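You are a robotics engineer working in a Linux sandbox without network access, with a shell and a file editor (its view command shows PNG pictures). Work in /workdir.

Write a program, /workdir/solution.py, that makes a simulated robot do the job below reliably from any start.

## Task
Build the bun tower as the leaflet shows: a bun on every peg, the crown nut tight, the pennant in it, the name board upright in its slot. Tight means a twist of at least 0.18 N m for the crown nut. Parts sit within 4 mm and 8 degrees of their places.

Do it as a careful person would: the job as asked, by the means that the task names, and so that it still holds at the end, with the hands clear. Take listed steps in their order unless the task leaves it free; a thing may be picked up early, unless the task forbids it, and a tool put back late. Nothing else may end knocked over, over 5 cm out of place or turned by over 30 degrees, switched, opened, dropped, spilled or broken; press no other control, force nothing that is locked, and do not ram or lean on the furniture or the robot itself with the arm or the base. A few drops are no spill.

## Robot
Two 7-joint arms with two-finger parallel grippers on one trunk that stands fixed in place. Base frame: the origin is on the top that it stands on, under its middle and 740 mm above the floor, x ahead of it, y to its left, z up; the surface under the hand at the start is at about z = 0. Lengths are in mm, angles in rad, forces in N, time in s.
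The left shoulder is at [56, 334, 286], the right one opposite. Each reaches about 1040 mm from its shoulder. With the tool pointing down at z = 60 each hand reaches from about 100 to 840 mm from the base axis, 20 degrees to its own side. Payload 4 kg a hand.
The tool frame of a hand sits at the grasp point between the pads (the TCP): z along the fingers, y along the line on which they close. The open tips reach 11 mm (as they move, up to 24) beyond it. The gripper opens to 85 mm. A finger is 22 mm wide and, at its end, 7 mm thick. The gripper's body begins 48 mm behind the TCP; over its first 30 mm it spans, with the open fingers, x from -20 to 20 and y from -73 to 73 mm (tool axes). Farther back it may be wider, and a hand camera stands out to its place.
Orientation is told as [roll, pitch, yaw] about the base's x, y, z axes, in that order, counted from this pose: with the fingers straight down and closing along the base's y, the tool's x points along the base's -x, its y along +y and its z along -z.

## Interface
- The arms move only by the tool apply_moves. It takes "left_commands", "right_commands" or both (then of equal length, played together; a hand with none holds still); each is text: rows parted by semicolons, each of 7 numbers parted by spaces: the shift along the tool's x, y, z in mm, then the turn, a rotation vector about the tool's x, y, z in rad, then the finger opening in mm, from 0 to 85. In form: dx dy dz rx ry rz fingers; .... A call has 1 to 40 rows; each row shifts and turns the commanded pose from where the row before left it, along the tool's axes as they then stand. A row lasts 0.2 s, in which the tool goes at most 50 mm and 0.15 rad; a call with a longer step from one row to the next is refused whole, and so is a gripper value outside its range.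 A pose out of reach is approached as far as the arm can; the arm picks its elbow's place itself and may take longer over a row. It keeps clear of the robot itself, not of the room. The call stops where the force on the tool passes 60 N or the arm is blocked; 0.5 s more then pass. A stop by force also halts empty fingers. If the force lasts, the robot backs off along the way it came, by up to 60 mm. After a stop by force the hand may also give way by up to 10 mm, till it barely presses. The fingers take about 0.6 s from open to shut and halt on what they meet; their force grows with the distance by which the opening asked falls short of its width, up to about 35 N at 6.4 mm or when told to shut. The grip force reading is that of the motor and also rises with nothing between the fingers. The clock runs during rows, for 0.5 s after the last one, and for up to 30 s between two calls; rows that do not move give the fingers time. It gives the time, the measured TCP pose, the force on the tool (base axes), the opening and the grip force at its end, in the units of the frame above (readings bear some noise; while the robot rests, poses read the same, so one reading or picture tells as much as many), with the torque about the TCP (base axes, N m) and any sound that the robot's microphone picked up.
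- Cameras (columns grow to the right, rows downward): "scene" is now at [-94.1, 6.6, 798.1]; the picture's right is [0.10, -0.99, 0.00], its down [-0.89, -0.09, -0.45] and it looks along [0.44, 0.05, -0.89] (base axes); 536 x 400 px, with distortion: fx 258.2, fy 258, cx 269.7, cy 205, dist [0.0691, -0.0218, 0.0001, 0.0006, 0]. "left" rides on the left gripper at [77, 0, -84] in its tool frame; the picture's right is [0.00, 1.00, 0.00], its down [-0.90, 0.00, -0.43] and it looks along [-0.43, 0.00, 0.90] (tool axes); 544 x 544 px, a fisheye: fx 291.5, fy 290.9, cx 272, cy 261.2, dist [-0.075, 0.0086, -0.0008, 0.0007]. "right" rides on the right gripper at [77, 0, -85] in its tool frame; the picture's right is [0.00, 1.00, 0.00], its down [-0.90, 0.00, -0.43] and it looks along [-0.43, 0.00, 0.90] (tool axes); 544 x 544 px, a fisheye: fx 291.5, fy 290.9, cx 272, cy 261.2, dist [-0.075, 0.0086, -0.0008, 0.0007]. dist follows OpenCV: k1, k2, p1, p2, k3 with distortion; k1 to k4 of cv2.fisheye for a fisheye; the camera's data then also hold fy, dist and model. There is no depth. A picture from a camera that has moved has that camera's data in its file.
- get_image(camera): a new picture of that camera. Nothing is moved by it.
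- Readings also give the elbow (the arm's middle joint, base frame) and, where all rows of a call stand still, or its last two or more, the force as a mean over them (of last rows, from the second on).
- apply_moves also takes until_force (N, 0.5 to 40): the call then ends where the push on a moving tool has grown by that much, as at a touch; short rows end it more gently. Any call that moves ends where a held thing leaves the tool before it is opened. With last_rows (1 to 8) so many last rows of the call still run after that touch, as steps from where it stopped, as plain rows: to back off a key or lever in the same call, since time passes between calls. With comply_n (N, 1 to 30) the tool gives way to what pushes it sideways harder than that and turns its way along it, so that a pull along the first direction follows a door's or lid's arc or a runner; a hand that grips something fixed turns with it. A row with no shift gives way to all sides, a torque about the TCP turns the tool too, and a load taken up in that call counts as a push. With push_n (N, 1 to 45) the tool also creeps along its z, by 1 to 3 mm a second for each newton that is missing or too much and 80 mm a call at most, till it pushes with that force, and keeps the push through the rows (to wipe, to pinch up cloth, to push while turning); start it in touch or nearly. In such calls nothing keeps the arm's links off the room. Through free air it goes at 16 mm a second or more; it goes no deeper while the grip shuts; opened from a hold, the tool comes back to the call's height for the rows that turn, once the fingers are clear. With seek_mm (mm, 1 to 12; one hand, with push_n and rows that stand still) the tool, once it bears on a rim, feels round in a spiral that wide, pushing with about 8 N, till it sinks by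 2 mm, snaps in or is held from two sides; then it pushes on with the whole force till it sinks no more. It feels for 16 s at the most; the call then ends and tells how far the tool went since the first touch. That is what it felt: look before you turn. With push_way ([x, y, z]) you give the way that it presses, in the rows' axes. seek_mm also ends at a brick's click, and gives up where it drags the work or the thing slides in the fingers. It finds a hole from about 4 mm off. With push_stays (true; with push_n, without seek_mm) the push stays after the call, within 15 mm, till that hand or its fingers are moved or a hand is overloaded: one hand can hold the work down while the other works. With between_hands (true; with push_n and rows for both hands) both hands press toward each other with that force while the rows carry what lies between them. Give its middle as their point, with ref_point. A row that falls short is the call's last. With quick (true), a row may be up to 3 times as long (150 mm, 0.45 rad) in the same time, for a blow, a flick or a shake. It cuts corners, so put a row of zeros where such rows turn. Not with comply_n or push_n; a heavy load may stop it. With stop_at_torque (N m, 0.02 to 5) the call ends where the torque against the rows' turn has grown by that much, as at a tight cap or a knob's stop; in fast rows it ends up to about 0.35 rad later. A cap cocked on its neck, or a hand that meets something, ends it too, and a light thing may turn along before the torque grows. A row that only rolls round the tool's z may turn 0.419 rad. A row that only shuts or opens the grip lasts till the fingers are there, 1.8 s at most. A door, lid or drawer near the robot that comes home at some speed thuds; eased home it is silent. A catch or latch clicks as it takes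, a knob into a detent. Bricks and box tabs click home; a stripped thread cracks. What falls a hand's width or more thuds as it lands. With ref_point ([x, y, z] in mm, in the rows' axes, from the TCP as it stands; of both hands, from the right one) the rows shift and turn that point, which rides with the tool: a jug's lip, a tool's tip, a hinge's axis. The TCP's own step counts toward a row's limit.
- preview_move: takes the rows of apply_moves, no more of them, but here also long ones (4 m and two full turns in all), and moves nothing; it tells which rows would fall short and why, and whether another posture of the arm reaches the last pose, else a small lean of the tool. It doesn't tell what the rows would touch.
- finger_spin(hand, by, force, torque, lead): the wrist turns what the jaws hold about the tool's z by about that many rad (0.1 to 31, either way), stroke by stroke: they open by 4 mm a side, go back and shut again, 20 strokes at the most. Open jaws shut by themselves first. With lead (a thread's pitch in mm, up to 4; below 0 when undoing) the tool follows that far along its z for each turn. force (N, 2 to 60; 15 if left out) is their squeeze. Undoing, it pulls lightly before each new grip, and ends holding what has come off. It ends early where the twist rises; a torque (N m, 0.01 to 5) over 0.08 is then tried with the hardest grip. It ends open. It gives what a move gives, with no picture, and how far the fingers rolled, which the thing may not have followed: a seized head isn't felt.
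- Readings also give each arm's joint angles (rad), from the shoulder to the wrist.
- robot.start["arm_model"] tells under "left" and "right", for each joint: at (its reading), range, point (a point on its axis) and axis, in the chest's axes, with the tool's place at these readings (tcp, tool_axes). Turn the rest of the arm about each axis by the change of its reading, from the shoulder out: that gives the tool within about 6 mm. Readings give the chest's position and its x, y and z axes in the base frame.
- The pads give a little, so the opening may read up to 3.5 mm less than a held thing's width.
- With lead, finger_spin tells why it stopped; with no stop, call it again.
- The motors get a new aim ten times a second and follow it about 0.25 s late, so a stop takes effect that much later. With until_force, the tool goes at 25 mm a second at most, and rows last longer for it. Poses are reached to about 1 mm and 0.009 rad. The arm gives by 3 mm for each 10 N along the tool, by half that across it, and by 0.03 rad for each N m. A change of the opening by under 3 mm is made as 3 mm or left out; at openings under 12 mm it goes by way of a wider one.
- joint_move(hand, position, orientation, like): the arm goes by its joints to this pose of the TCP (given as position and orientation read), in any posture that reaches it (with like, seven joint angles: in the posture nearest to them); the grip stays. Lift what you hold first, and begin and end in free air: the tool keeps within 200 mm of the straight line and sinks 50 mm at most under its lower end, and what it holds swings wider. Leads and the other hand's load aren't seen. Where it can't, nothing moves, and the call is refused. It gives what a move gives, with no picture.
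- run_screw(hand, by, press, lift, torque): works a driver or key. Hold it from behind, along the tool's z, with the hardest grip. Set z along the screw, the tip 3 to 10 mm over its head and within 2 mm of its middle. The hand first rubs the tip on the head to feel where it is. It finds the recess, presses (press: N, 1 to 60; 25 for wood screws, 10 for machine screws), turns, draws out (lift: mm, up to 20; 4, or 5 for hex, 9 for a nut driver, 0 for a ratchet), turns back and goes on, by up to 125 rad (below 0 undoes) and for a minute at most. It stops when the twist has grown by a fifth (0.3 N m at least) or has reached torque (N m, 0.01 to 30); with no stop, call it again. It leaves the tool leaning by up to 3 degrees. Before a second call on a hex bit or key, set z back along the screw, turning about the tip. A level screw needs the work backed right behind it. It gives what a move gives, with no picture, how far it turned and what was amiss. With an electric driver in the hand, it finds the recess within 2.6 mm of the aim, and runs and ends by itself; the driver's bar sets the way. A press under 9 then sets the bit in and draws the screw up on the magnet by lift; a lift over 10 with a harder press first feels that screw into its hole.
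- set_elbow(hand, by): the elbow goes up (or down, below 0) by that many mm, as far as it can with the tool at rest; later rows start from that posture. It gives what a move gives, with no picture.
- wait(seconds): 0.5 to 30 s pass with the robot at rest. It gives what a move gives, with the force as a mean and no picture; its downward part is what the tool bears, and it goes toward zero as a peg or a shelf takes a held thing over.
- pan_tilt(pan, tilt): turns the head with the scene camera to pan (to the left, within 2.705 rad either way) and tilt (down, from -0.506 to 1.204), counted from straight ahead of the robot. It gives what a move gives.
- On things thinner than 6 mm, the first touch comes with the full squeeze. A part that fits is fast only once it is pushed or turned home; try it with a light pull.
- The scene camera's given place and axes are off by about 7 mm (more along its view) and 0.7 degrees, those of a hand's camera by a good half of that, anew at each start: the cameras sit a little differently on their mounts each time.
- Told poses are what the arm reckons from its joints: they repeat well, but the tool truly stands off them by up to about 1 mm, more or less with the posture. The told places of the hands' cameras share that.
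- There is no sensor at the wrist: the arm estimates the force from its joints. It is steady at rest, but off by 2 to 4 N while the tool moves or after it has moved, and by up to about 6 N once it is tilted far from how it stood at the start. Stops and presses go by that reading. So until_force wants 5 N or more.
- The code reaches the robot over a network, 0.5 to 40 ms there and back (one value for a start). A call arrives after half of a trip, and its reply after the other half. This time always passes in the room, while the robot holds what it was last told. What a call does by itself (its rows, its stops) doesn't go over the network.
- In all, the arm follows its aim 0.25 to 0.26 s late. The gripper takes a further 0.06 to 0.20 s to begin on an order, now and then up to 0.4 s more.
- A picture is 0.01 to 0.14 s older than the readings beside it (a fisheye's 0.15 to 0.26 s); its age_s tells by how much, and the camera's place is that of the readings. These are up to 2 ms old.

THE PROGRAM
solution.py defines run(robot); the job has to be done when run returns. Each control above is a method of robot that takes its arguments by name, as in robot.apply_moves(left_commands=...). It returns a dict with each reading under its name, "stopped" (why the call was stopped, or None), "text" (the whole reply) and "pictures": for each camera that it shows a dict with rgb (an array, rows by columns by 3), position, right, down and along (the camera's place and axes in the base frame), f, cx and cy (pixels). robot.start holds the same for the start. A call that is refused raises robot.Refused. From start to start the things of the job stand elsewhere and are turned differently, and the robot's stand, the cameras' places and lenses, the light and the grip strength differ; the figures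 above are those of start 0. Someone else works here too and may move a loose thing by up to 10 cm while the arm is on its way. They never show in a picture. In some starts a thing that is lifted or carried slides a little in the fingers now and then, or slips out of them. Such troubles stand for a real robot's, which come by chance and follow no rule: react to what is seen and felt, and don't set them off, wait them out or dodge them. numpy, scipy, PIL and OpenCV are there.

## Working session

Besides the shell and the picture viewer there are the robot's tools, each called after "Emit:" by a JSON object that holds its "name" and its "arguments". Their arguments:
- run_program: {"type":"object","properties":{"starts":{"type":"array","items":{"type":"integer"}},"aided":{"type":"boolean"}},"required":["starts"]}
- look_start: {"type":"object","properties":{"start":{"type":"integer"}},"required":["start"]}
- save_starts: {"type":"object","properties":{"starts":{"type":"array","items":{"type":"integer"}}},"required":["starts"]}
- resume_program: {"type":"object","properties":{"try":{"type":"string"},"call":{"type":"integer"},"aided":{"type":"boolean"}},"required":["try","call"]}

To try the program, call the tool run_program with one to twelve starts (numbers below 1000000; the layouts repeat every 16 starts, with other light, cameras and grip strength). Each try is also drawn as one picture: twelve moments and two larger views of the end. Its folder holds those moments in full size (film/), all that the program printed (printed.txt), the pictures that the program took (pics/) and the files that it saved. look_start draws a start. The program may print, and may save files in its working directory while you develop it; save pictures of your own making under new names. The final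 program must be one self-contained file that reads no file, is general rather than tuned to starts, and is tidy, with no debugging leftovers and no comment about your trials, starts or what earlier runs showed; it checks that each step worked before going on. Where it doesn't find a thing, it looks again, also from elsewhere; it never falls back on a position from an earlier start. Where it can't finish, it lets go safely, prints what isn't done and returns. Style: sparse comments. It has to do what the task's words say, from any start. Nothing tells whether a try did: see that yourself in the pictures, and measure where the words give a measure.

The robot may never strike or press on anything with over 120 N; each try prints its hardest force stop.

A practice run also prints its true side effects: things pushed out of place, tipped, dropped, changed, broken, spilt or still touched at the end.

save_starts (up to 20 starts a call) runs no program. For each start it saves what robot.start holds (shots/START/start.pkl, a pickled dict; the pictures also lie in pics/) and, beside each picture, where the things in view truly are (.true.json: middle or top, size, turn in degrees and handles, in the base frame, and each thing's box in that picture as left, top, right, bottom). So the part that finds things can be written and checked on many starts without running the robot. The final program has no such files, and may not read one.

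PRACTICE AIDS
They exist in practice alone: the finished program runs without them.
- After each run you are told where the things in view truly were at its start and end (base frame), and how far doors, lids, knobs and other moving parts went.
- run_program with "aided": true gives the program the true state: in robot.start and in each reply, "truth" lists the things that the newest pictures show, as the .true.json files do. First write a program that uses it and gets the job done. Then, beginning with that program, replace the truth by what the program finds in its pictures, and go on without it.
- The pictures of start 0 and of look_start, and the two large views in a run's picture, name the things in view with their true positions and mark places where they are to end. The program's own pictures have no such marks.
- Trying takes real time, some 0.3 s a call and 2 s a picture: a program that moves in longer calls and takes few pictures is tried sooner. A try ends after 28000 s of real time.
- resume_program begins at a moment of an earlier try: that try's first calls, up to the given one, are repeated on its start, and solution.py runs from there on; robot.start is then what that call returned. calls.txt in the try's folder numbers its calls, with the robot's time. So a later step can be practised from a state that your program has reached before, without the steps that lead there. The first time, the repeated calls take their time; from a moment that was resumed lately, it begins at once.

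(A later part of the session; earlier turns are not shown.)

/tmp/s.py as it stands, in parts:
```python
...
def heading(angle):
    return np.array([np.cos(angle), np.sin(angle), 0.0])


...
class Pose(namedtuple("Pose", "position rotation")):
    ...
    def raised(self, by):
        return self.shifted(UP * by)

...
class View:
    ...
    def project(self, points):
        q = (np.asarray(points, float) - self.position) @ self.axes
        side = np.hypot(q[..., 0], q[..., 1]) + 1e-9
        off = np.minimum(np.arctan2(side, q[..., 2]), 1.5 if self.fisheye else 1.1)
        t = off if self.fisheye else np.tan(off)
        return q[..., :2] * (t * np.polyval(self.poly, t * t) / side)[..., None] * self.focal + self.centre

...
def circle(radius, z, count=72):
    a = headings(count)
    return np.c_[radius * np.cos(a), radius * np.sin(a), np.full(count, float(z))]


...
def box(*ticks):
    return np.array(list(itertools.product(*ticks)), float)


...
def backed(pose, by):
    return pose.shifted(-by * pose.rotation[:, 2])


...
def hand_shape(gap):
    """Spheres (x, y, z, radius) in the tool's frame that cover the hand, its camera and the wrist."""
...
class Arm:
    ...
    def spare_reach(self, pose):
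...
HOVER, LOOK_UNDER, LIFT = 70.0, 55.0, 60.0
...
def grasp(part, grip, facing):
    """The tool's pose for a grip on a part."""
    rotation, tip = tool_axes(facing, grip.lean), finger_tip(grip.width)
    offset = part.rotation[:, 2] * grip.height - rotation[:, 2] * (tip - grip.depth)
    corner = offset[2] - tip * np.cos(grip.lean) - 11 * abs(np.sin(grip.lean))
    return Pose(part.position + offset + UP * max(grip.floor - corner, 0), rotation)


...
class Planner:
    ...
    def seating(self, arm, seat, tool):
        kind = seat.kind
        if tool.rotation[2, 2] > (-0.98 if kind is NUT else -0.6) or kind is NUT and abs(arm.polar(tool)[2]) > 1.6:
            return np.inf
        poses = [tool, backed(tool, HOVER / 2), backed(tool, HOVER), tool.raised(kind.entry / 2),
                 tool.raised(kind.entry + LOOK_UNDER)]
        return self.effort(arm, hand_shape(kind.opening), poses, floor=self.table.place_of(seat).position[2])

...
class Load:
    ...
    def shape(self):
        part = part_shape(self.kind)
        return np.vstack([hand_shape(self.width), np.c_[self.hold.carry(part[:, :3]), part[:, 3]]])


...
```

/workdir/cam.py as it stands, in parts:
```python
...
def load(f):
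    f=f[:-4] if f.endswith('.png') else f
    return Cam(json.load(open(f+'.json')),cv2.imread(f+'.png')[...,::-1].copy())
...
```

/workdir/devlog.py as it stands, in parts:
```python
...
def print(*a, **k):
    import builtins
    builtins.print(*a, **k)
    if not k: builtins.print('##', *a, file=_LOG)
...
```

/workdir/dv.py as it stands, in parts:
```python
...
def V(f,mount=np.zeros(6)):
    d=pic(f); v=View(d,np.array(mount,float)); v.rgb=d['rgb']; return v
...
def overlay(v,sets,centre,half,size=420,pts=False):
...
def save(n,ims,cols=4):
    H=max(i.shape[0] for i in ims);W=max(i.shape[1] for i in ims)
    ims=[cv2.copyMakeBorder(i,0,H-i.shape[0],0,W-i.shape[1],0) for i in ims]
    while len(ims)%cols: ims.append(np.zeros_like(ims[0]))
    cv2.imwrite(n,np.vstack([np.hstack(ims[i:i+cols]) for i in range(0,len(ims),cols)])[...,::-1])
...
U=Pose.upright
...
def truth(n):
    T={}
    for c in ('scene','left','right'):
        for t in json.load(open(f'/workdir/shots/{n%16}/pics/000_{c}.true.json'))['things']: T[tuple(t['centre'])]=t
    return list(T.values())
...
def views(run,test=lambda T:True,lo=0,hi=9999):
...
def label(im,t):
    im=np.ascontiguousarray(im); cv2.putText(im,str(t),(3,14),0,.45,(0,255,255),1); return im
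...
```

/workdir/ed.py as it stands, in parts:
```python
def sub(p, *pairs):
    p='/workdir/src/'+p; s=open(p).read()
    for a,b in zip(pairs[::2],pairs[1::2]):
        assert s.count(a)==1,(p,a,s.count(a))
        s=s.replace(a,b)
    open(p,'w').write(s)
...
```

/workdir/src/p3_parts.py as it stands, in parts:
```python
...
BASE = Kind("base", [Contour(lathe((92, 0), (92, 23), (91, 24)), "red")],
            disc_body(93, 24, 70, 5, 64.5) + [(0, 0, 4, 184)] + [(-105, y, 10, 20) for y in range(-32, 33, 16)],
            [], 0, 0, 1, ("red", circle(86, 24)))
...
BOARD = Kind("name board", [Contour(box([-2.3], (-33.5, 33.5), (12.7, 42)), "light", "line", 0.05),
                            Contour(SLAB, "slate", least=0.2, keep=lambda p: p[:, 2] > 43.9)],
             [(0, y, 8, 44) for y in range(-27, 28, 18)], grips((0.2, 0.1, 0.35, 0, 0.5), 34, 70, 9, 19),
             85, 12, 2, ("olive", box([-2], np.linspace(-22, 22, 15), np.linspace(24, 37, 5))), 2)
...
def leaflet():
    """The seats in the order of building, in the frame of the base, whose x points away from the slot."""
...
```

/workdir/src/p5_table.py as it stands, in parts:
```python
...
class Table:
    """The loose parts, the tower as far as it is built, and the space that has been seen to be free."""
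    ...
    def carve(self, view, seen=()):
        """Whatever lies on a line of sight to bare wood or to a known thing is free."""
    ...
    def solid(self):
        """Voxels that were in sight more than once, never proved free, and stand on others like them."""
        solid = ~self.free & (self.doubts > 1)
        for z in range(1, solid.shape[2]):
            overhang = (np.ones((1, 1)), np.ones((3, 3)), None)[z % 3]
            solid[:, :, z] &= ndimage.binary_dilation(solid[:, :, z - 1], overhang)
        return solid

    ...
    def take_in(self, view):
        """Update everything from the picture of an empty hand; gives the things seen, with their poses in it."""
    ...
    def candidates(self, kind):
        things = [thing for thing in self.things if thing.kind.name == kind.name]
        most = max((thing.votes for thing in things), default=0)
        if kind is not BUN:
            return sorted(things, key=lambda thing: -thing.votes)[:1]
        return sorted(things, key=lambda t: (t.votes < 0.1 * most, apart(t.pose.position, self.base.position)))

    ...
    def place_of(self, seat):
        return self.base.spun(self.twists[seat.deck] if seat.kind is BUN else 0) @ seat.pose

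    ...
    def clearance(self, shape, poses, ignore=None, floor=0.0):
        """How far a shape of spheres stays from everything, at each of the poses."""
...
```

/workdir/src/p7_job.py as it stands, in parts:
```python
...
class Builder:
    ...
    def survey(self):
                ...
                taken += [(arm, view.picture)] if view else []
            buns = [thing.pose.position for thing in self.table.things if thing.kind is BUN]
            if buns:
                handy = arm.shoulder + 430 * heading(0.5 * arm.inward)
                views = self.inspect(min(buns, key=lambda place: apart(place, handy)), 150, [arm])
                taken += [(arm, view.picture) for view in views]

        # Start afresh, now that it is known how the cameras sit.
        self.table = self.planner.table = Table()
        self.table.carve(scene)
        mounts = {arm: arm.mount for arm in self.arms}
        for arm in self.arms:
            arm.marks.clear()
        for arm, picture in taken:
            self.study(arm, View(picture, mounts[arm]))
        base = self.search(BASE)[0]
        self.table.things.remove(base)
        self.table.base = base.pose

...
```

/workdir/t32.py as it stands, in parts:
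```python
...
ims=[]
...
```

```bash
cd /workdir && cat src/p1_vision.py && cat mock.py && cat mockx.py && cat dv.py && cat ed.py && cat devlog.py guard.py sm.sh cl.sh
```

```text
class View:
    """One picture with its camera; colours are scaled so that the table's wood reads (1, 1, 1)."""

    def __init__(self, picture, mount=np.zeros(6)):
        axes = np.array([picture[k] for k in ("right", "down", "along")], float).T
        self.told = np.array(picture["position"], float), Rotation.from_matrix(axes).as_matrix()
        position, axes = self.told
        self.position, self.axes = position + axes @ mount[:3], axes @ turned(mount[3:] / 1000)
        self.picture = picture
        self.focal = np.array([picture["f"], picture.get("fy", picture["f"])])
        self.centre = np.array([picture["cx"], picture["cy"]])
        self.fisheye = picture.get("model") == "fisheye"
        dist = list(picture.get("dist", [0, 0, 0, 0]))
        self.poly = (dist[:4] if self.fisheye else dist[:2])[::-1] + [1.0]
        rgb = cv2.GaussianBlur(np.asarray(picture["rgb"], np.float32), (0, 0), 0.6)
        r, g, b = cv2.split(rgb + 4)
        woody = (r > 70) & (r > 1.08 * g) & (r < 1.5 * g) & (r > 1.45 * b) & (r < 2.3 * b)
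        wood = np.median(rgb[woody], axis=0) if woody.sum() > 500 else (185, 152, 110)
        self.colour = rgb / np.float32(wood)
        r, g, b = cv2.split(self.colour)
        self.light = (r + g + b) / 3
        pairs = {"red": (r, g), "gold": (g, b), "green": (g, r), "white": (b, r), "pink": (np.minimum(r, b), g)}
        self.field = {name: 2 * (more - less) / (more + less + 0.2) for name, (more, less) in pairs.items()}
        self.field["light"] = np.log(self.light + 0.15)
        self.field["dark"] = -self.field["light"]
        self.field["blue"] = np.log(b + 0.5)
        u, v = np.log((r + 0.03) / (g + 0.03)), np.log((g + 0.03) / (b + 0.03))
        lit = self.light > 0.2
        tests = {"wood": (abs(u) < 0.12) & (u + v > -0.17) & (u + v < 0.35) & (self.light > 0.5),
                 "red": (u - 0.6 * v > 0.2) & (v > -0.5) & lit,
                 "gold": (v > 0.22) & (abs(u) < 0.4) & lit,
                 "brass": (v > 0.5) & (abs(u) < 0.5) & lit,
                 "green": (u < -0.27) & (v > -0.2) & lit,
                 "white": (v < -0.06) & (u + v < -0.15) & (u > -0.3) & (self.light > 0.55),
                 "pink": (u > 0.4) & (v < -0.5) & lit,
                 "dark": self.light < 0.36}
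        self.mask = {name: np.float32(test) for name, test in tests.items()}
        self.mask["bright"], self.mask["blue"] = self.light, self.field["blue"]
        unlettered = cv2.morphologyEx(self.light, cv2.MORPH_OPEN, np.ones((7, 7), np.uint8))
        grey = np.minimum(3.5 * self.field["white"], 1.1) * (self.light < 0.8)
        self.mask["slate"] = self.field["slate"] = np.maximum(-np.log(np.minimum(unlettered, 0.7) + 0.1), grey)
        self.mask["olive"] = np.float32((v > 0.25) & (u < 0.17) & (u > -0.3) & (unlettered < 0.33))
        glare = 4 * (self.light - ndimage.median_filter(self.light[::4, ::4], 25).repeat(4, 0).repeat(4, 1) - 0.15)
        self.field["shine"] = np.maximum(self.field["gold"], np.minimum(glare, 0.8))

    def project(self, points):
        q = (np.asarray(points, float) - self.position) @ self.axes
        side = np.hypot(q[..., 0], q[..., 1]) + 1e-9
        off = np.minimum(np.arctan2(side, q[..., 2]), 1.5 if self.fisheye else 1.1)
        t = off if self.fisheye else np.tan(off)
        return q[..., :2] * (t * np.polyval(self.poly, t * t) / side)[..., None] * self.focal + self.centre

    def pixel_size(self, point):
        return np.linalg.norm(point - self.position) / self.focal[0]

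    def read(self, image, pixels):
        pixels = np.asarray(pixels, np.float32)
        flat = pixels.reshape(-1, pixels.shape[-2] if pixels.ndim > 1 else 1, 2)
        values = cv2.remap(image, flat, None, cv2.INTER_LINEAR)
        return values.reshape(pixels.shape[:-1] + image.shape[2:])

    def at(self, image, points):
        return self.read(image, self.project(points))

    def share(self, name, points):
        return self.at(self.mask[name], points).mean(axis=-1)


def circle(radius, z, count=72):
    a = headings(count)
    return np.c_[radius * np.cos(a), radius * np.sin(a), np.full(count, float(z))]


def lathe(*profile):
    return np.vstack([circle(radius, z) for radius, z in profile])


def box(*ticks):
    return np.array(list(itertools.product(*ticks)), float)


def outline(view, points, pose):
    """Evenly spaced points on the silhouette of a convex body, and their outward normals in the picture."""
    world = pose.carry(points)
    sight = unit(world.mean(axis=0) - view.position)
    across = unit(np.cross(view.axes[:, 1], sight))
    q = (world - view.position) @ np.array([across, np.cross(sight, across), sight]).T
    hull = cv2.convexHull(np.float32(q[:, :2] / np.maximum(q[:, 2:], 1) * 1000), returnPoints=False)[:, 0]
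    hull = np.append(hull, hull[0])
    run = np.r_[0, np.cumsum(np.linalg.norm(np.diff(view.project(world[hull]), axis=0), axis=1))]
    steps = np.linspace(0, run[-1], int(np.clip(run[-1] / 2.5, 24, 200)), endpoint=False)

    def along(shift):
        return np.stack([np.interp((steps + shift) % run[-1], run, points[hull, k]) for k in range(3)], 1)

    tangent = view.project(pose.carry(along(1.5))) - view.project(pose.carry(along(-1.5)))
    return along(0), unit(tangent[:, ::-1] * (1, -1))


# kind "step": the field is higher inside the silhouette than outside; "line": it peaks on it
Contour = namedtuple("Contour", "points field kind least keep", defaults=("step", 0.1, None))


def find_edges(view, contour, pose, reach):
    points, normals = outline(view, contour.points, pose)
    if contour.keep:
        kept = contour.keep(points)
        points, normals = points[kept], normals[kept]
    if not len(points):
        return points, normals, np.zeros((0, 2)), np.zeros(0, bool)
    pixels = view.project(pose.carry(points))
    offsets = np.arange(-reach - 4, reach + 4.1, 0.5)
    probes = pixels[:, None] + normals[:, None] * offsets[:, None]
    profile = view.read(view.field[contour.field], probes)
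    if contour.kind == "step":
        strength = -6.4 * ndimage.gaussian_filter1d(profile, 1.6, axis=1, order=1)
        change = ndimage.gaussian_filter1d(view.read(view.colour, probes), 1.4, axis=1, order=1)
        sharp = np.linalg.norm(change, axis=2) * (strength > 0)
    else:
        sharp = ndimage.gaussian_filter1d(profile, 1.2, axis=1)
        strength = sharp - np.maximum(np.roll(sharp, 5, axis=1), np.roll(sharp, -5, axis=1))
    if contour.kind == "step" and contour.field not in ("dark", "slate"):
        strength *= ndimage.minimum_filter1d(view.read(view.light, probes), 9, axis=1) > 0.13
    best = np.argmax((strength * np.exp(-0.5 * (offsets / (1.2 * reach)) ** 2))[:, 7:-7], axis=1) + 7
    rows = np.arange(len(best))
    good = strength[rows, best] > contour.least
    for _ in range(3):
        best += np.argmax([sharp[rows, best + k] for k in (-1, 0, 1)], axis=0) - 1
    before, peak, after = (sharp[rows, best + k] for k in (-1, 0, 1))
    shift = offsets[best] + 0.25 * np.clip((before - after) / np.minimum(before - 2 * peak + after, -1e-6), -1, 1)
    return points, normals, pixels + normals * shift[:, None], good


def fit(view, contours, pose, slack=(20, 20, 0, 0, 0, 0), axes=np.eye(3), pivot=0.0, reach=6.0):
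    """Pull a body's contours onto the picture; gives its pose and the share of the contours that match.

    slack: how far the body may shift along the axes, and turn about them at its height `pivot`."""
    slack = np.array(slack, float)
    free = np.flatnonzero(slack)

    def placed(x):
        move = np.zeros(6)
        move[free] = x[:-1] * slack[free]
        rotation = turned(axes @ move[3:]) @ pose.rotation
        return Pose(pose.position + axes @ move[:3] + pivot * (pose.rotation - rotation)[:, 2], rotation)

    x = np.zeros(len(free) + 1)
    first = max(reach / view.pixel_size(pose.position), 2.0)
    for span in (first, max(first / 2, 2.0), max(first / 4, 2.0), 2.0):
        found = [find_edges(view, contour, placed(x), span) for contour in contours]
        points, normals, edges, good = (np.concatenate(part) for part in zip(*found))
        if good.sum() < 6:
            return pose, 0.0

        def misses(x):
            blur = 0.15 * x[-1]
            return ((view.project(placed(x).carry(points)) - edges) * normals).sum(axis=1) + blur

        miss = misses(x)
        slope = np.stack([(misses(x + 1e-3 * step) - miss) * 1e3 for step in np.eye(len(x))], 1)
        step = np.zeros(len(x))
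        for scale in np.geomspace(span, max(span / 5, 0.7), 8):
            weight = good / (1 + ((miss + slope @ step) / scale) ** 2) ** 2
            step = -np.linalg.solve(slope.T * weight @ slope + np.eye(len(x)), slope.T * weight @ miss + x)
        x = x + step
    return placed(x), float(np.mean(good & (abs(misses(x)) < 1.0)))
"""crash test: python3 mock.py RUN [max pictures] -- kinematics only, pictures = nearest saved one"""
import sys,os,glob,json,pickle,numpy as np,cv2,runpy,gc
from scipy.spatial.transform import Rotation as R
run=sys.argv[1]; most=int(sys.argv[2]) if len(sys.argv)>2 else 150
F=sorted(glob.glob(f'/workdir/keep/{run}/pics/*.png')); J={f:json.load(open(f[:-4]+'.json')) for f in F}
def pic(f): return dict(J[f],rgb=cv2.imread(f)[...,::-1].copy())
D=np.diag([-1.,1,-1])
class Enough(BaseException): pass
class Robot:
    class Refused(Exception): pass
    def __init__(s):
        s.start=pickle.load(open(f'/workdir/shots/{int(run.split("start")[1])%16}/start.pkl','rb')); s.r=dict(s.start); s.n=0
        for c in s.start['pictures']:
            f=[f for f in F if f.endswith(f'000_{c}.png')]
            if f: s.start['pictures'][c]=pic(f[0])
    def pose(s,a): return np.array(s.r[a+'_position'],float),R.from_euler('xyz',s.r[a+'_orientation']).as_matrix()@D
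    def apply_moves(s,**k):
        key=[n for n in k if n.endswith('_commands')][0]; a=key[:-9]; p,Q=s.pose(a); rows=k[key].split(';'); assert 0<len(rows)<=40
        for row in rows:
            v=np.array(row.split(),float); assert np.linalg.norm(v[:3])<=50 and np.linalg.norm(v[3:6])<=.15 and 0<=v[6]<=85,row
            p=p+Q@v[:3]; Q=Q@R.from_rotvec(v[3:6]).as_matrix()
        g=v[6]
        if g==0:
            f=sys._getframe()
            while f and 'grip' not in f.f_locals: f=f.f_back
            g=f.f_locals['grip'].width if f else (0 if ' 85;' in k[key] else s.r[a+'_finger_gap'])
        s.r=dict(s.r,**{a+'_position':p,a+'_orientation':R.from_matrix(Q@D).as_euler('xyz'),a+'_finger_gap':g,a+'_joint angles':[0]*7},stopped=None,text='',t=s.r['t']+.2*len(rows)); return s.r
    def get_image(s,camera):
        s.n+=1
        if s.n>most: raise Enough
        p,Q=s.pose(camera); c=p+Q@[77,0,-84]; al=Q@[-.43,0,.9]
        f=min((f for f in F if f.endswith(camera+'.png')),key=lambda f:np.linalg.norm(c-J[f]['position'])+150*np.linalg.norm(al-J[f]['along']))
        return {'pictures':{camera:pic(f)},'text':'','stopped':None,'truth':[]}
    def set_elbow(s,**k): return s.r
    def joint_move(s,hand,position,orientation,like):
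        s.r=dict(s.r,stopped=None,**{hand+'_position':position,hand+'_orientation':orientation,hand+'_joint angles':like}); return s.r
    def finger_spin(s,hand,**k):
        s.r=dict(s.r,stopped='the twist at the wrist rose',**{'fingers rolled':k['by'],hand+'_position':s.pose(hand)[0]-[0,0,7.5*np.sign(k['by'])]}); return s.r
os.makedirs('/tmp/mock',exist_ok=True); os.chdir('/tmp/mock')
try: runpy.run_path('/workdir/solution.py')['run'](Robot())
except Enough: print('enough')


_f = Load.follow
Load.follow = lambda self, view: _f(self, view) or True
_c = Builder.confirm
def _conf(self, arm, seat):
    try: _c(self, arm, seat)
    except Setback: self.table.built.append(seat)
    return True
Builder.confirm = _conf
import glob,json,pickle,os
for f in sorted(glob.glob('/workdir/src/p[0-8]_*.py')): exec(compile(open(f).read(),f,'exec'),globals())
def pic(f):
    f=f[:-4] if f.endswith('.png') else f
    d=json.load(open(f+'.json')); d['rgb']=cv2.imread(f+'.png')[...,::-1].copy(); return d
def V(f,mount=np.zeros(6)):
    d=pic(f); v=View(d,np.array(mount,float)); v.rgb=d['rgb']; return v
M0=np.array([6.38,3.58,4.28,-6.65,0.82,1.71]); MOLD=np.array([6.19,2.71,4.37,-6.25,-0.06,0.91])
def overlay(v,sets,centre,half,size=420,pts=False):
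    c=v.project(centre); r=max(half/v.pixel_size(centre),8); s=size/(2*r)
    A=np.array([[-s,0,size/2+s*c[0]],[0,-s,size/2+s*c[1]]])
    im=cv2.warpAffine(v.rgb,A,(size,size),flags=cv2.INTER_CUBIC)
    for P,pose in sets:
        if pts: q=P
        else: q=outline(v,P,pose)[0]
        for u in v.project(pose.carry(q)):
            u=A@[*u,1]
            if np.all(abs(u)<1e4): cv2.circle(im,(int(round(u[0])),int(round(u[1]))),1 if pts else 0,(0,255,255),-1)
    return im
def save(n,ims,cols=4):
    H=max(i.shape[0] for i in ims);W=max(i.shape[1] for i in ims)
    ims=[cv2.copyMakeBorder(i,0,H-i.shape[0],0,W-i.shape[1],0) for i in ims]
    while len(ims)%cols: ims.append(np.zeros_like(ims[0]))
    cv2.imwrite(n,np.vstack([np.hstack(ims[i:i+cols]) for i in range(0,len(ims),cols)])[...,::-1])
I=np.eye(3)
def unclick(v,centre,half,size,uv):
    c=v.project(centre); r=max(half/v.pixel_size(centre),8); s=size/(2*r)
    return c-(np.array(uv,float)-size/2)/s
def tri(obs):
    A=np.zeros((3,3));b=np.zeros(3)
    for v,u in obs:
        d=v.rays(u); M=I-np.outer(d,d); A+=M; b+=M@v.position
    p=np.linalg.solve(A,b)
    return p,[round(float(np.linalg.norm(np.cross(v.rays(u),p-v.position))),1) for v,u in obs]

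U=Pose.upright
np.set_printoptions(precision=1,suppress=True,linewidth=200)
def truth(n):
    T={}
    for c in ('scene','left','right'):
        for t in json.load(open(f'/workdir/shots/{n%16}/pics/000_{c}.true.json'))['things']: T[tuple(t['centre'])]=t
    return list(T.values())
import re
def mounts(run):
    L=open(f'/workdir/{"keep" if os.path.exists("/workdir/keep/"+run) else "runs"}/{run}/log.txt').read()
    return {a:np.array(re.findall(r'look %s \[([^\]]*)\]'%a[0],L)[-1].split(),float) for a in ('left','right')}
def tool(v):
    p,ax=v.told; c=np.array([[0,1,0],[-.9028,0,-.4301],[-.4301,0,.9028]]).T
    R=ax@c.T; return Pose(p-R@np.array([77,0,-84.5]),R)
def views(run,test=lambda T:True,lo=0,hi=9999):
    M=mounts(run)
    for f in sorted(glob.glob(f'/workdir/{"keep" if os.path.exists("/workdir/keep/"+run) else "runs"}/{run}/pics/*t.png')):
        k=int(f.split('/')[-1].split('_')[0])
        if not lo<=k<=hi: continue
        d=json.load(open(f[:-4]+'.json')); ax=np.array([d[q] for q in ('right','down','along')]).T
        class W: told=(np.array(d['position']),ax)
        T=tool(W)
        if test(T):
            v=V(f,M[f[:-4].split('_')[-1]]); v.k=k; v.T=T; yield v
def note(*a): pass
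def label(im,t):
    im=np.ascontiguousarray(im); cv2.putText(im,str(t),(3,14),0,.45,(0,255,255),1); return im
def installs(run):
    """(kind name, peg, planned place, view at the hover, base after, final tool position) per install"""
    L=open(f'/workdir/{"keep" if os.path.exists("/workdir/keep/"+run) else "runs"}/{run}/log.txt').read().split('\n'); lo=0
    vec=lambda l,i=0: np.array(re.findall(r'\[([^\]]*)\]',l)[i].split(),float)
    for i,l in enumerate(L):
        if l.startswith('install'):
            j=next((j for j in range(i,min(i+8,len(L))) if L[j].startswith('in hand')),None)
            if j is None: continue
            at=vec(L[j-1])+vec(L[j-1],1)
            v=next(views(run,lambda T:np.linalg.norm(T.position-at)<7,lo=lo),None)
            t=next((x for x in L[j:j+3] if x.startswith('tower')),None)
            if v is None or t is None: continue
            lo=v.k+1
            m=re.match(r'install (.*) (\S+) \[',l)
            yield m[1],m[2],vec(l),v,U(vec(t),np.radians(vec(t,1)[0])),np.radians(vec(t,1)[1:])
def _rays(self, pixels):
    x = (np.asarray(pixels, float) - self.centre) / self.focal
    t = d = np.hypot(x[..., 0], x[..., 1]) + 1e-9
    for _ in range(10): t = d / np.polyval(self.poly, t * t)
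    off = t if self.fisheye else np.arctan(t)
    return np.concatenate([x * (np.sin(off) / d)[..., None], np.cos(off)[..., None]], -1) @ self.axes.T
def _hit(self, pixels, z):
    rays = self.rays(pixels)
    return self.position + rays * ((z - self.position[2]) / np.minimum(rays[..., 2], -1e-3))[..., None]
View.rays=_rays; View.hit=_hit
def truth_at(run):
    T=[json.loads(l) for l in open(f'/workdir/keep/{run}/truth.jsonl')]
    return lambda v: next((e['truth'] for e in T if np.allclose(e['pos'],v.told[0],atol=.06)),[])
def sub(p, *pairs):
    p='/workdir/src/'+p; s=open(p).read()
    for a,b in zip(pairs[::2],pairs[1::2]):
        assert s.count(a)==1,(p,a,s.count(a))
        s=s.replace(a,b)
    open(p,'w').write(s)
def between(p,a,b,new):
    p='/workdir/src/'+p; s=open(p).read(); i=s.index(a); j=s.index(b,i+1) if b else len(s)
    open(p,'w').write(s[:i]+new+s[j:])


import time as _time
_LOG = open('log.txt', 'w', buffering=1)
np.set_printoptions(precision=1, suppress=True, linewidth=200)
def log(*a): print(*a, file=_LOG)
_move = Arm.move
def _logged(self, *poses, **k):
    ok = _move(self, *poses, **k)
    goal = poses[-1] if poses else self.aim
    std = ('position','orientation','force','moment','finger_gap','finger_force','joint angles','elbow','mean force')
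    ex = [l for l in self.reply['text'].split('\n') if not l.startswith(tuple(a+'_'+b+':' for a in('left','right') for b in std)+('chest','head','t:','left joints','right joints','truth'))]
    e = np.array(self.reply[self.name+'_elbow'])
    log(f"  {self.reply['t']:.0f}", self.name[0], goal.position, 'err', self.pose.position-goal.position, (rotation_vector(self.pose.rotation@goal.rotation.T)*1000).round().astype(int),
        'F', self.force, 'g', self.gap, 'q %.1f %.1f %.1f' % tuple(self.reply[self.name+'_joint angles'][i] for i in (2, 5, 6)), 'SEEK' if 'seek_mm' in k else '', ' | '.join(l.replace('the force on the tool changed by as much as was asked','TOUCH@').split('@')[0][:200] for l in ex))
    return ok
Arm.move = _logged
def note(*a): log(*[np.round(x,1) if isinstance(x,np.ndarray) else x for x in a])
def print(*a, **k):
    import builtins
    builtins.print(*a, **k)
    if not k: builtins.print('##', *a, file=_LOG)
_look = Builder.look
def _lk(self, arm):
    v = _look(self, arm)
    log('  look', arm.name[0], arm.mount, ' '.join(f'{t.kind.name[:3]}({t.pose.position[0]:.1f},{t.pose.position[1]:.1f})' for t in self.table.things if t.picture is v.picture and t.kind is not BUN), sum(t.kind is BUN for t in self.table.things))
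    return v
Builder.look = _lk
_run = run
def run(robot):
    import resource
    _run(robot)
    log('mem', resource.getrusage(resource.RUSAGE_SELF).ru_maxrss // 1000, 'cpu', round(_time.process_time()))


_run2 = run
def run(robot):
    import traceback, builtins
    try: _run2(robot)
    except Exception as e:
        log(traceback.format_exc()); builtins.print('CRASH', repr(e)[:150], [f.lineno for f in traceback.extract_tb(e.__traceback__)][-3:])
python3 sm.py "$@" | sed 's/ DROP <the [a-z]* arm stopped on i[t]*> <it fell from the fingers>/ DROP/g; s/ <no way to take it was seen>/ NOWAY/g;s/ <it is not where it was>/ NOT/g; s/ C(0.0,0.0|0.0)//g; s/ <it has to be taken another>/ OTHER/g; s/ <the fingers did not close >/ MISS/g' | cut -c1-1300
grep -v "^clear\|  look" | sed 's/err \[[^]]*\] \[[^]]*\] F \[[^]]*\]//; s/hand out of reach, approached as far as the arm can//; s/(1 is at the shoulder)//' | cut -c1-${1:-150}
```

```bash
cd /workdir && grep -n "take name\|install name\|^down\|^##\|^tower" keep/032_start67/log.txt | tail -22 | cut -c1-170; echo; grep -n "take name\|install name\|^down\|^##\|^tower\|^left\|^in hand" keep/032_start85/log.txt | tail -60 | cut -c1-140 | head -50
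```

```text
1036:down [330. 190.   0.] 
1068:take name board [331.5 189.7   0. ] left 0.2 -0.51 12.1 
1077:down [270. 220.   0.] 
1108:take name board [271.5 218.6   0. ] left 0.2 -0.52 12.1 
1118:down [330. 160.   0.] 
1149:take name board [329.7 159.9   0. ] left 0.2 -0.52 12.1 
1158:down [330. 190.   0.] 
1190:take name board [330.7 189.4   0. ] left 0.2 -0.52 12.1 
1199:down [300. 220.   0.] 
1232:take name board [302.  219.8   0. ] left 0.2 -0.52 12.1 
1242:down [330. 220.   0.] 
1273:take name board [330.7 219.9   0. ] left 0.2 -0.52 12.1 
1282:down [330. 160.   0.] 
1314:take name board [330.4 159.2   0. ] left 0.2 -0.53 12.1 
1323:down [300. 250.   0.] 
1355:take name board [300.9 250.2   0. ] left 0.2 -0.52 12.1 
1365:down [330. 190.  -0.] 
1397:take name board [329.7 188.8   0. ] left 0.2 -0.53 12.1 
1406:down [420. 280.   0.] 
1437:take name board [421.1 279.    0. ] left 0.2 -0.0 12.1 
1446:down [300. 220.  -0.] 
1453:## Not done: the name board could not be seated. Not on the tower: 1 x name board

659:left 17.3
661:left 17.3
666:left 17.2
668:left 17.2
673:left 12.9
675:left 12.5
680:left 16.9
682:left 12.0
684:left 11.8
689:left 17.2
691:left 17.3
696:left 12.3
698:left 12.3
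703:left 17.9
705:left 17.6
710:left 12.1
712:left 12.2
715:## name board: it did not go in
717:down [300. -80.   0.] 
757:take name board [271.1 -64.    0. ] left 0 -0.51 13.2 FALLEN 89
766:down [360. -20.   0.] lying
805:take name board [360.8 -19.8   0. ] right -1.1 -0.52 12.7 FALLEN 89
817:down [570. 160.   0.] lying
867:take name board [571.7 159.8   0. ] right -1.1 -0.02 12.4 FALLEN 89
879:down [150. 100.   0.] lying
933:take name board [149.5  98.7   0. ] right -1.1 2.61 12.4 FALLEN 89
949:down [600. 190.   0.] lying
1004:take name board [602.1 189.5   0. ] right -1.1 -0.01 12.4 FALLEN 89
1018:down [420. -50.   0.] lying
1063:take name board [420.8 -49.2   0. ] right -1.1 -0.52 12.4 FALLEN 89
1075:down [600. 190.   0.] lying
1129:take name board [601.9 189.4   0. ] right -1.1 -0.0 12.4 FALLEN 89
1142:down [150. 130.   0.] lying
1194:take name board [149.8 130.    0. ] right -1.1 2.61 12.4 FALLEN 89
1210:down [ 270. -770.    0.] lying
1260:take name board [ 271.6 -771.7    0. ] right -1.1 -2.09 12.4 FALLEN 89
1270:down [ 570. -650.    0.] lying
1314:take name board [ 570.9 -650.1    0. ] right -1.1 0.53 12.4 FALLEN 89
1327:down [ 630. -710.    0.] lying
1364:take name board [ 630.5 -710.9    0. ] right -1.1 0.53 12.4 FALLEN 89
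1377:down [ 540. -680.    0.] lying
1415:take name board [ 541.6 -679.6    0. ] right -1.1 0.52 12.4 FALLEN 89
1428:down [ 630. -650.    0.] lying
1467:take name board [ 630.5 -649.8    0. ] right -1.1 0.52 12.3 FALLEN 89
1480:down [ 570. -680.    0.] lying
1517:take name board [ 570.5 -680.2    0. ] right -1.1 0.52 12.4 FALLEN 89
1530:down [ 630. -680.    0.] lying
1568:take name board [ 635.6 -685.2    0. ] right 0.2 -2.61 12.5 
1572:## name board: it has to be taken another way
1573:take name board [ 631.4 -680.     0. ] right -1.1 0.52 12.3 FALLEN 89
```

```bash
cd /workdir && ls keep | tr '\n' ' '; ls runs | tr '\n' ' '; du -sh keep; df -h /workdir | tail -1; cat t39.py
```

```text
023_start19 023_start21 023_start24 023_start29 023_start30 024_start17 024_start26 024_start37 024_start38 024_start41 024_start45 025_start19 025_start24 026_start32 026_start33 026_start43 026_start46 026_start47 026_start53 027_start49 027_start50 027_start52 027_start57 027_start63 027_start69 029_start15 029_start17 029_start21 029_start28 031_start19 031_start21 031_start24 031_start28 032_start54 032_start55 032_start58 032_start67 032_start79 032_start85 002_start1 003_start0 004_start0 005_start0 006_start0 007_start0 008_start0 009_start0 010_start0 011_start0 012_start0 013_start0 014_start15 014_start3 014_start6 014_start9 015_start0 015_start9 016_start0 016_start15 016_start3 016_start9 017_start15 018_start15 019_start17 019_start18 019_start19 019_start20 019_start21 019_start23 019_start24 019_start26 019_start27 019_start28 019_start29 019_start30 020_start17 020_start18 020_start20 020_start23 020_start26 020_start28 023_start19 023_start21 023_start24 023_start29 023_start30 024_start17 024_start26 024_start37 024_start38 024_start41 024_start45 025_start19 025_start24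 026_start32 026_start33 026_start43 026_start46 026_start47 026_start53 027_start49 027_start50 027_start52 027_start57 027_start63 027_start69 028_start0 029_start15 029_start17 029_start21 029_start28 030_start15 031_start19 031_start21 031_start24 031_start28 032_start54 032_start55 032_start58 032_start67 032_start79 032_start85 2.1G	keep
/dev/vda        252G  8.4G   73G  11% /
from dv import *
run='032_start85'; ims=[]
vs=list(views(run,lambda T:apart(T.position,np.array([241,-276]))<15 and 100<T.position[2]<125))
k=vs[0].k; v0=[v for v in views(run,lo=k-8,hi=k-1)][-1]
hold=grasp(U((0,0,0)),BOARD.grips[1],np.pi).inverse()
for v in [v0]+vs[:2]:
    P=v.T@hold
    ims.append(label(overlay(v,[(SLAB,P),(BOARD.contours[0].points,P)],P.carry(22*UP),62,420),v.k))
save('v/a.png',ims,3)
```

```bash
cd /workdir && grep "^tower" keep/032_start67/log.txt | tail -1; grep "^tower" keep/032_start85/log.txt | tail -1; cat > t40.py <<'E'
from dv import *
import sys
class Rb:
    start=pickle.load(open('/workdir/shots/0/start.pkl','rb'))
arms=[Arm(Rb,'left'),Arm(Rb,'right')]
seats=list(leaflet())
for n in range(16):
    b=[t for t in truth(n) if 'base' in t['name'] or 'stand' in t['name']]
    if n==0: print([t['name'] for t in truth(n)][:30], b[:1])
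E
python3 t40.py | cut -c1-700
```

```text
tower True [205.3 -64.7   0. ] [ 6.4 -1.4  0.2] [  0.2   0.3 -73. ]
tower True [ 346.1 -267.4    0. ] [4.6 0.1 1.5] [ -0.7  -0.2 -65.9]
['bun tower base', 'wide tower tier', 'small tower tier', 'model bun', 'model bun', 'model bun', 'model bun', 'model bun', 'model bun', 'model bun', 'model bun', 'model bun', 'model bun', 'model bun', 'model bun', 'pennant'] [{'name': 'bun tower base', 'centre': [384.0, -12.0, 92.0], 'size': [184.0, 205.0, 184.0], 'yaw': -85.0, 'tilt': 0, 'foot_top_z': [0.0, 184.0], 'box': [235, 118, 373, 265]}]
```

```bash
cd /workdir && cat > t40.py <<'E'
from dv import *
import dv,sys
class Rb:
    start=pickle.load(open('/workdir/shots/0/start.pkl','rb'))
arms=[Arm(Rb,'left'),Arm(Rb,'right')]
seats=list(leaflet())
T=Table(); T.wall=(np.array([[1.,0,0]]),np.array([900.])); T.room=np.full(T.free.shape,500.)
P=Planner(T,arms)
for n in range(16):
    b=[t for t in truth(n) if 'base' in t['name']]
    if not b: print(n,'no base'); continue
    b=b[0]; yaw=np.radians(b['yaw']+90)
    T.base=U(np.array([*b['centre'][:2],0])+10.5*heading(yaw),yaw); T.built=seats[:-1]
    s=seats[-1]; tg=T.place_of(s); out=[]
    for a in arms:
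        r=[]
        for g in BOARD.grips:
            tool=grasp(tg,g,tg.yaw+np.pi)
            poses=[tool, backed(tool, HOVER / 2), backed(tool, HOVER), tool.raised(6), tool.raised(67)]
            e=min(P.seating(a,s,grasp(tg,g,tg.yaw+f)) for f in (0,np.pi))
            r.append('%4.1f(%3d,%3d)'%(e,min(a.spare_reach(p) for p in poses),T.clearance(hand_shape(85),poses,floor=8).min()))
        out.append(a.name[0]+' '+' '.join(r))
    print(n,tg.position[:2].round().astype(int),round(np.degrees(yaw)),' | '.join(out))
E
python3 t40.py | cut -c1-200
```

```text
0 [290 -20] 5 l  0.9( 80, 17)  1.0( 97, 15)  0.9( 59, 16)  1.8(116,  6)  0.9( 45, 15) | r  0.9( 46, 17)  1.0( 72, 15)  1.6( 10, 16)  1.8( 99,  6)  inf(-19, 15)
1 [ 210 -209] -11 l  2.2(154, 17)  1.6(151, 15)  2.9(133, 16)  1.8(137,  6)  3.2(113, 15) | r  inf(-89, 17)  inf(-73, 15)  inf(-104, 16)  inf(-55,  6)  inf(-108, 15)
2 [ 223 -119] 2 l  0.9(124, 17)  1.0(134, 15)  0.9(114, 16)  1.8(146,  6)  0.9(109, 15) | r  inf(-21, 17)  inf( -4, 15)  inf(-45, 16)  2.4( 13,  6)  inf(-67, 15)
3 [101 -75] 6 l  0.8(108, 17)  0.9(111, 15)  inf( 83,-11)  1.7(110,  6)  inf( 60,-15) | r  inf( -3, 17)  inf(  0, 15)  inf( -3,-11)  2.5(  6,  6)  inf(  3,-15)
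4 [275 -58] 5 l  0.9( 99, 17)  1.0(112, 15)  0.9( 82, 16)  1.8(128,  6)  0.9( 72, 15) | r  1.2( 24, 17)  1.0( 51, 15)  inf(-13, 16)  1.8( 79,  6)  inf(-45, 15)
5 [ 241 -276] 5 l  3.5( 77, 17)  2.3( 72, 15)  5.4( 83, 16)  1.8( 66,  6)  7.1( 85, 15) | r  inf(-126, 17)  inf(-88, 15)  inf(-357, 16)  inf(-59,  6)  inf(-360, 15)
6 [288   5] -5 l  0.9( 54, 17)  1.0( 79, 15)  1.3( 19, 16)  1.8(104,  6)  inf( -8, 15) | r  0.9( 72, 17)  1.0( 90, 15)  0.9( 51, 16)  1.8(109,  6)  1.0( 36, 15)
7 [ 201 -126] 12 l  0.8(143, 17)  0.9(143, 15)  0.9(130, 16)  1.7(146,  6)  1.4(109, 15) | r  inf(-44, 17)  inf(-24, 15)  inf(-78, 16)  inf( -3,  6)  inf(-112, 15)
8 [259 -25] -2 l  0.9( 70, 17)  1.0( 89, 15)  0.9( 46, 16)  1.8(109,  6)  1.1( 29, 15) | r  0.9( 49, 17)  1.0( 68, 15)  1.1( 27, 16)  1.8( 88,  6)  1.5( 11, 15)
9 [ 280 -284] -4 l  1.6( 71, 17)  1.0( 59, 15)  3.5( 86, 16)  1.8( 47,  6)  5.1( 99, 15) | r  inf(-84, 17)  inf(-55, 15)  inf(-198, 16)  inf(-26,  6)  inf(-420, 15)
10 [ 274 -102] 6 l  0.9(123, 17)  1.0(135, 15)  0.9(110, 16)  1.8(148,  6)  0.9(102, 15) | r  inf(  0, 17)  1.2( 31, 15)  inf(-46, 16)  1.9( 59,  6)  inf(-87, 15)
11 [271 -70] -6 l  0.9( 89, 17)  1.0(110, 15)  0.9( 61, 16)  1.8(133,  6)  1.0( 39, 15) | r  1.0( 32, 17)  1.0( 52, 15)  1.6(  7, 16)  1.8( 73,  6)  inf( -8, 15)
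12 [217 -58] -2 l  0.9( 86, 17)  1.0( 99, 15)  0.9( 70, 16)  1.8(115,  6)  1.9( 61,  5) | r  1.1( 29, 17)  1.0( 45, 15)  1.5( 11, 16)  1.8( 60,  6)  2.7(  3,  5)
13 [288 -88] 6 l  0.9(117, 17)  1.0(130, 15)  0.9(101, 16)  1.8(145,  6)  0.9( 91, 15) | r  1.6( 10, 17)  1.1( 41, 15)  inf(-35, 16)  1.9( 72,  6)  inf(-77, 15)
14 [315 -64] -3 l  0.9( 95, 17)  1.0(118, 15)  0.9( 65, 16)  1.8(142,  6)  1.0( 40, 15) | r  1.0( 38, 17)  1.0( 64, 15)  1.8(  3, 16)  1.8( 90,  6)  inf(-24, 15)
15 [ 178 -572] 0 l  inf(-198, 17)  inf(-201, 15)  inf(-195, 16)  inf(-205,  6)  inf(-194, 15) | r  inf( -5, 17)  1.8(  4, 15)  inf(-14, 16)  2.2( 17,  6)  inf(-15, 15)
```

```bash
cd /workdir && cat > t41.py <<'E'
from dv import *
import dv,sys
run=sys.argv[1]; hi=int(sys.argv[2])
class Rb:
    start=pickle.load(open('/workdir/shots/0/start.pkl','rb'))
arms=[Arm(Rb,'left'),Arm(Rb,'right')]
T=Table(); T.carve(V(f'/workdir/keep/{run}/pics/000_scene.png'))
n=0
for v in views(run,hi=hi):
    T.carve(v); n+=1
print(n)
pickle.dump((T.free,T.doubts,T.wall),open('/tmp/vox.pkl','wb'))
S=T.solid(); H=(S*T.VOXELS[...,2]).max(axis=2)
im=cv2.applyColorMap(np.uint8(H/300*255),cv2.COLORMAP_JET)[::-1,::-1]
im=cv2.resize(im,None,fx=5,fy=5,interpolation=0)
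for x,y in ((101,-75),(0,0),(60,330),(60,-330)):
    cv2.circle(im,(int((950-y)/2-2.5),int((850-x)/2-2.5)),4,(255,255,255),1)
cv2.imwrite('v/a.png',im)
E
grep -n "take name" keep/032_start67/log.txt | head -2; ls keep/032_start67/pics/*.png | wc -l; time python3 t41.py 032_start67 400
```

```text
498:take name board [ 424. -235.    0.] left 0.2 3.1 12.4 
539:take name board [304.2 219.8   0. ] left 0.2 -0.54 12.1 
307
102
real	0m16.816s
user	0m29.599s
sys	0m0.256s
```

View /workdir/v/a.png

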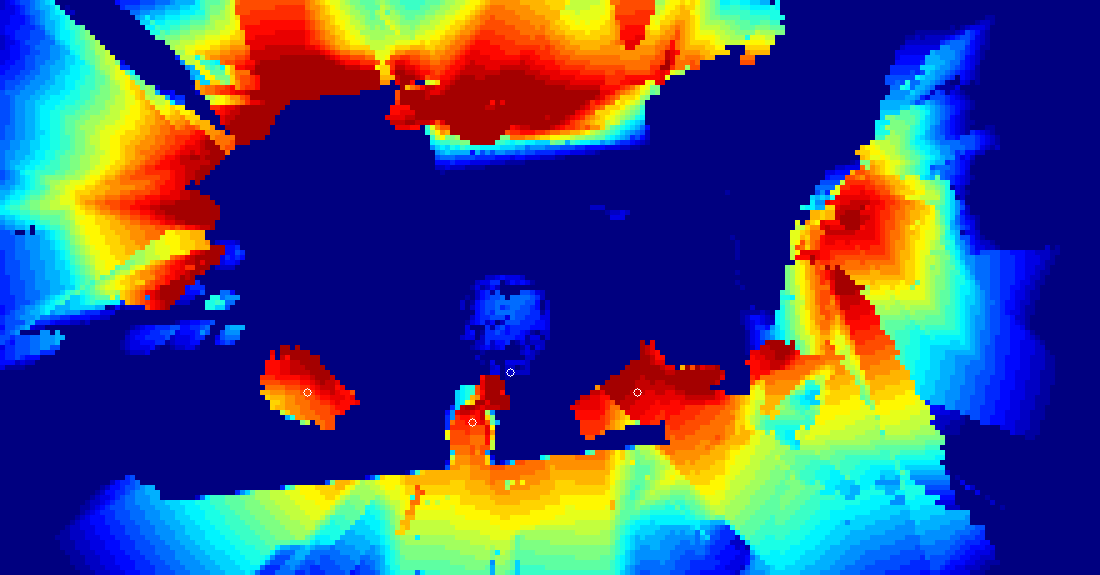

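```bash
cd /workdir && ls keep/032_start67 keep/032_start67/film | head -30; cat > t42.py <<'E'
from dv import *
run='032_start67'; ims=[]
tg=np.array([0,0,100.])
c=[]
for v in views(run,hi=700):
    u=v.project(tg)
    if 80<u[0]<464 and 80<u[1]<464 and (not c or all(np.linalg.norm(v.position-p)>150 for p in c)):
        c.append(v.position)
        P=np.vstack([circle(60,z,24)+(-70,0,0) for z in (0,100,200,300)]+[circle(75,z,24)+(60,y,0) for z in (0,286) for y in (-330,330)])
        ims.append(label(overlay(v,[(P,U((0,0,0)))],tg,330,500,True),f'{v.k} {v.position.round()}'))
    if len(ims)==3: break
save('v/a.png',ims,3)
E
python3 t42.py
```

```text
keep/032_start67:
calls.txt
film
film.png
log.txt
pics
printed.txt
solution.py

keep/032_start67/film:
00_0s.png
01_58s.png
02_169s.png
03_271s.png
04_531s.png
05_872s.png
06_1210s.png
07_1508s.png
08_2082s.png
09_2576s.png
10_3351s.png
11_3578s.png
```

View /workdir/v/a.png

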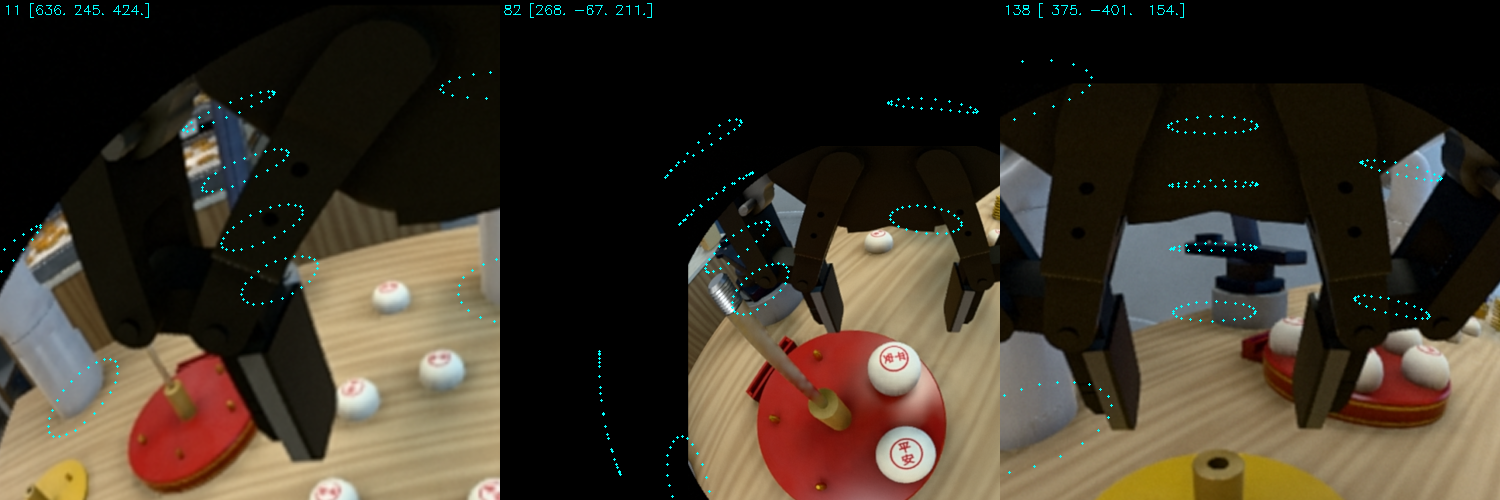

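```bash
cd /workdir && cp -r src src_bak3 && python3 - <<'E'
from ed import *
sub('p7_job.py','''        self.table = self.planner.table = Table()
        self.table.carve(scene)
''','''        seen = [(thing, thing.pose) for thing in self.table.things]
        self.table = self.planner.table = Table()
        self.table.carve(scene, seen)
''')
E
cat > t41.py <<'E'
from dv import *
import dv,sys
run=sys.argv[1]; hi=int(sys.argv[2])
class Rb:
    start=pickle.load(open('/workdir/shots/0/start.pkl','rb'))
arms=[Arm(Rb,'left'),Arm(Rb,'right')]
sc=V(f'/workdir/keep/{run}/pics/000_scene.png')
T=Table(); T.carve(sc)
for v in views(run,hi=hi): T.take_in(v)
def hm():
    S=T.solid(); H=(S*T.VOXELS[...,2]).max(axis=2)
    im=cv2.applyColorMap(np.uint8(H/300*255),cv2.COLORMAP_JET)[::-1,::-1]
    im=cv2.resize(im,None,fx=5,fy=5,interpolation=0)
    for x,y in ((101,-75),(0,0),(60,330),(60,-330)):
        cv2.circle(im,(int((950-y)/2-2.5),int((850-x)/2-2.5)),4,(255,255,255),1)
    return im[:,200:850]
seats=list(leaflet()); P=Planner(T,arms)
def board():
    b=T.candidates(BASE)[0]; T.base=b.pose; T.built=seats[:-1]; th=T.things; T.things=[]
    s=seats[-1]; tg=T.place_of(s)
    print([[round(float(min(P.seating(a,s,grasp(tg,g,tg.yaw+f)) for f in (0,np.pi))),1) for g in BOARD.grips] for a in arms])
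    T.base=None; T.things=th
a=hm(); board(); T.carve(sc,[(t,t.pose) for t in T.things]); board()
cv2.imwrite('v/a.png',np.hstack([a,hm()]))
E
grep -n "get_image" keep/032_start67/calls.txt | head -20 | cut -c1-40 | tr '\n' ' '; python3 t41.py 032_start67 45
```

```text
6:6 20.8 s get_image 8:8 25.5 s get_image 10:10 30.5 s get_image 12:12 36.4 s get_image 14:14 42.5 s get_image 16:16 50.5 s get_image 19:19 65.3 s get_image 21:21 71.0 s get_image 23:23 77.4 s get_image 25:25 81.9 s get_image 27:27 85.7 s get_image 29:29 93.6 s get_image 31:31 97.9 s get_image 33:33 106.0 s get_image 35:35 122.9 s get_image 38:38 128.7 s get_image 41:41 133.4 s get_image 47:47 141.6 s get_image 50:50 158.2 s get_image 53:53 164.2 s get_image [[1.8, 1.5, inf, 1.7, inf], [inf, 2.5, inf, 2.5, inf]]
[[inf, inf, inf, inf, inf], [inf, inf, inf, inf, inf]]
```

View /workdir/v/a.png

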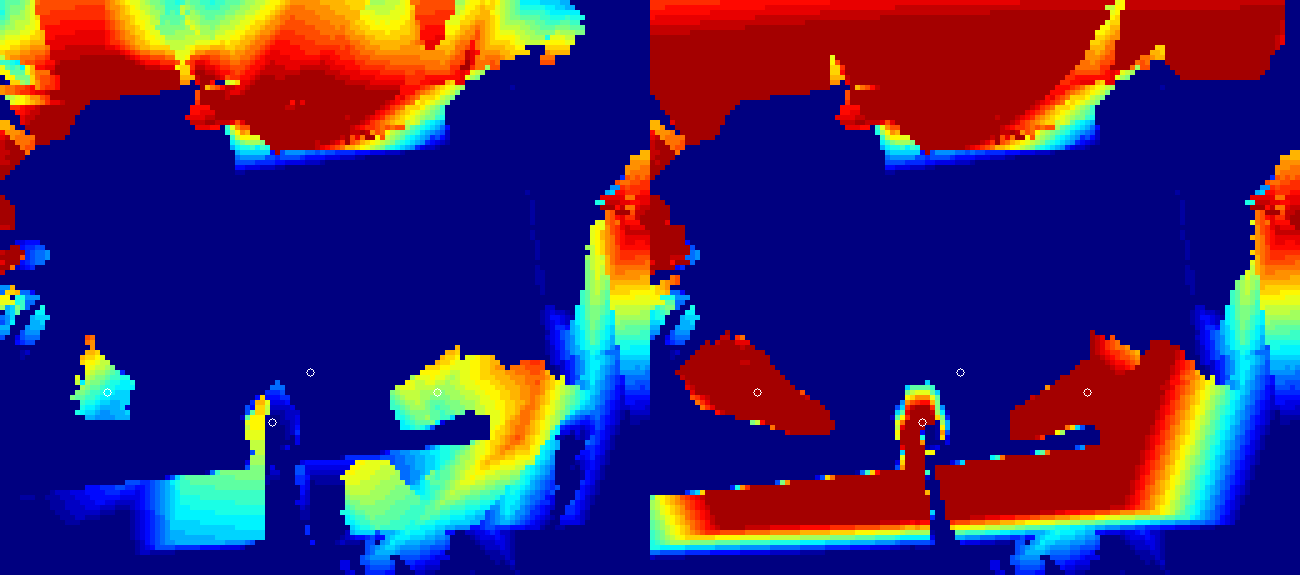

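```bash
cd /workdir && cat > t42.py <<'E'
from dv import *
run='032_start67'
v=V(f'/workdir/keep/{run}/pics/000_scene.png')
im=cv2.resize(v.rgb,None,fx=1.5,fy=1.5)
for p in np.vstack([circle(60,z,24)+(-70,0,0) for z in (0,)]+[box((0,50,100),(-50,0,50),[0])]):
    cv2.circle(im,tuple(np.int32(v.project(p)*1.5)),2,(0,255,255),-1)
f=cv2.imread(f'keep/{run}/film/05_872s.png')[...,::-1]
f=cv2.resize(f,None,fx=600/f.shape[0],fy=600/f.shape[0])
save('v/a.png',[im,f],2)
E
python3 t42.py
```

```text
(no output)
```

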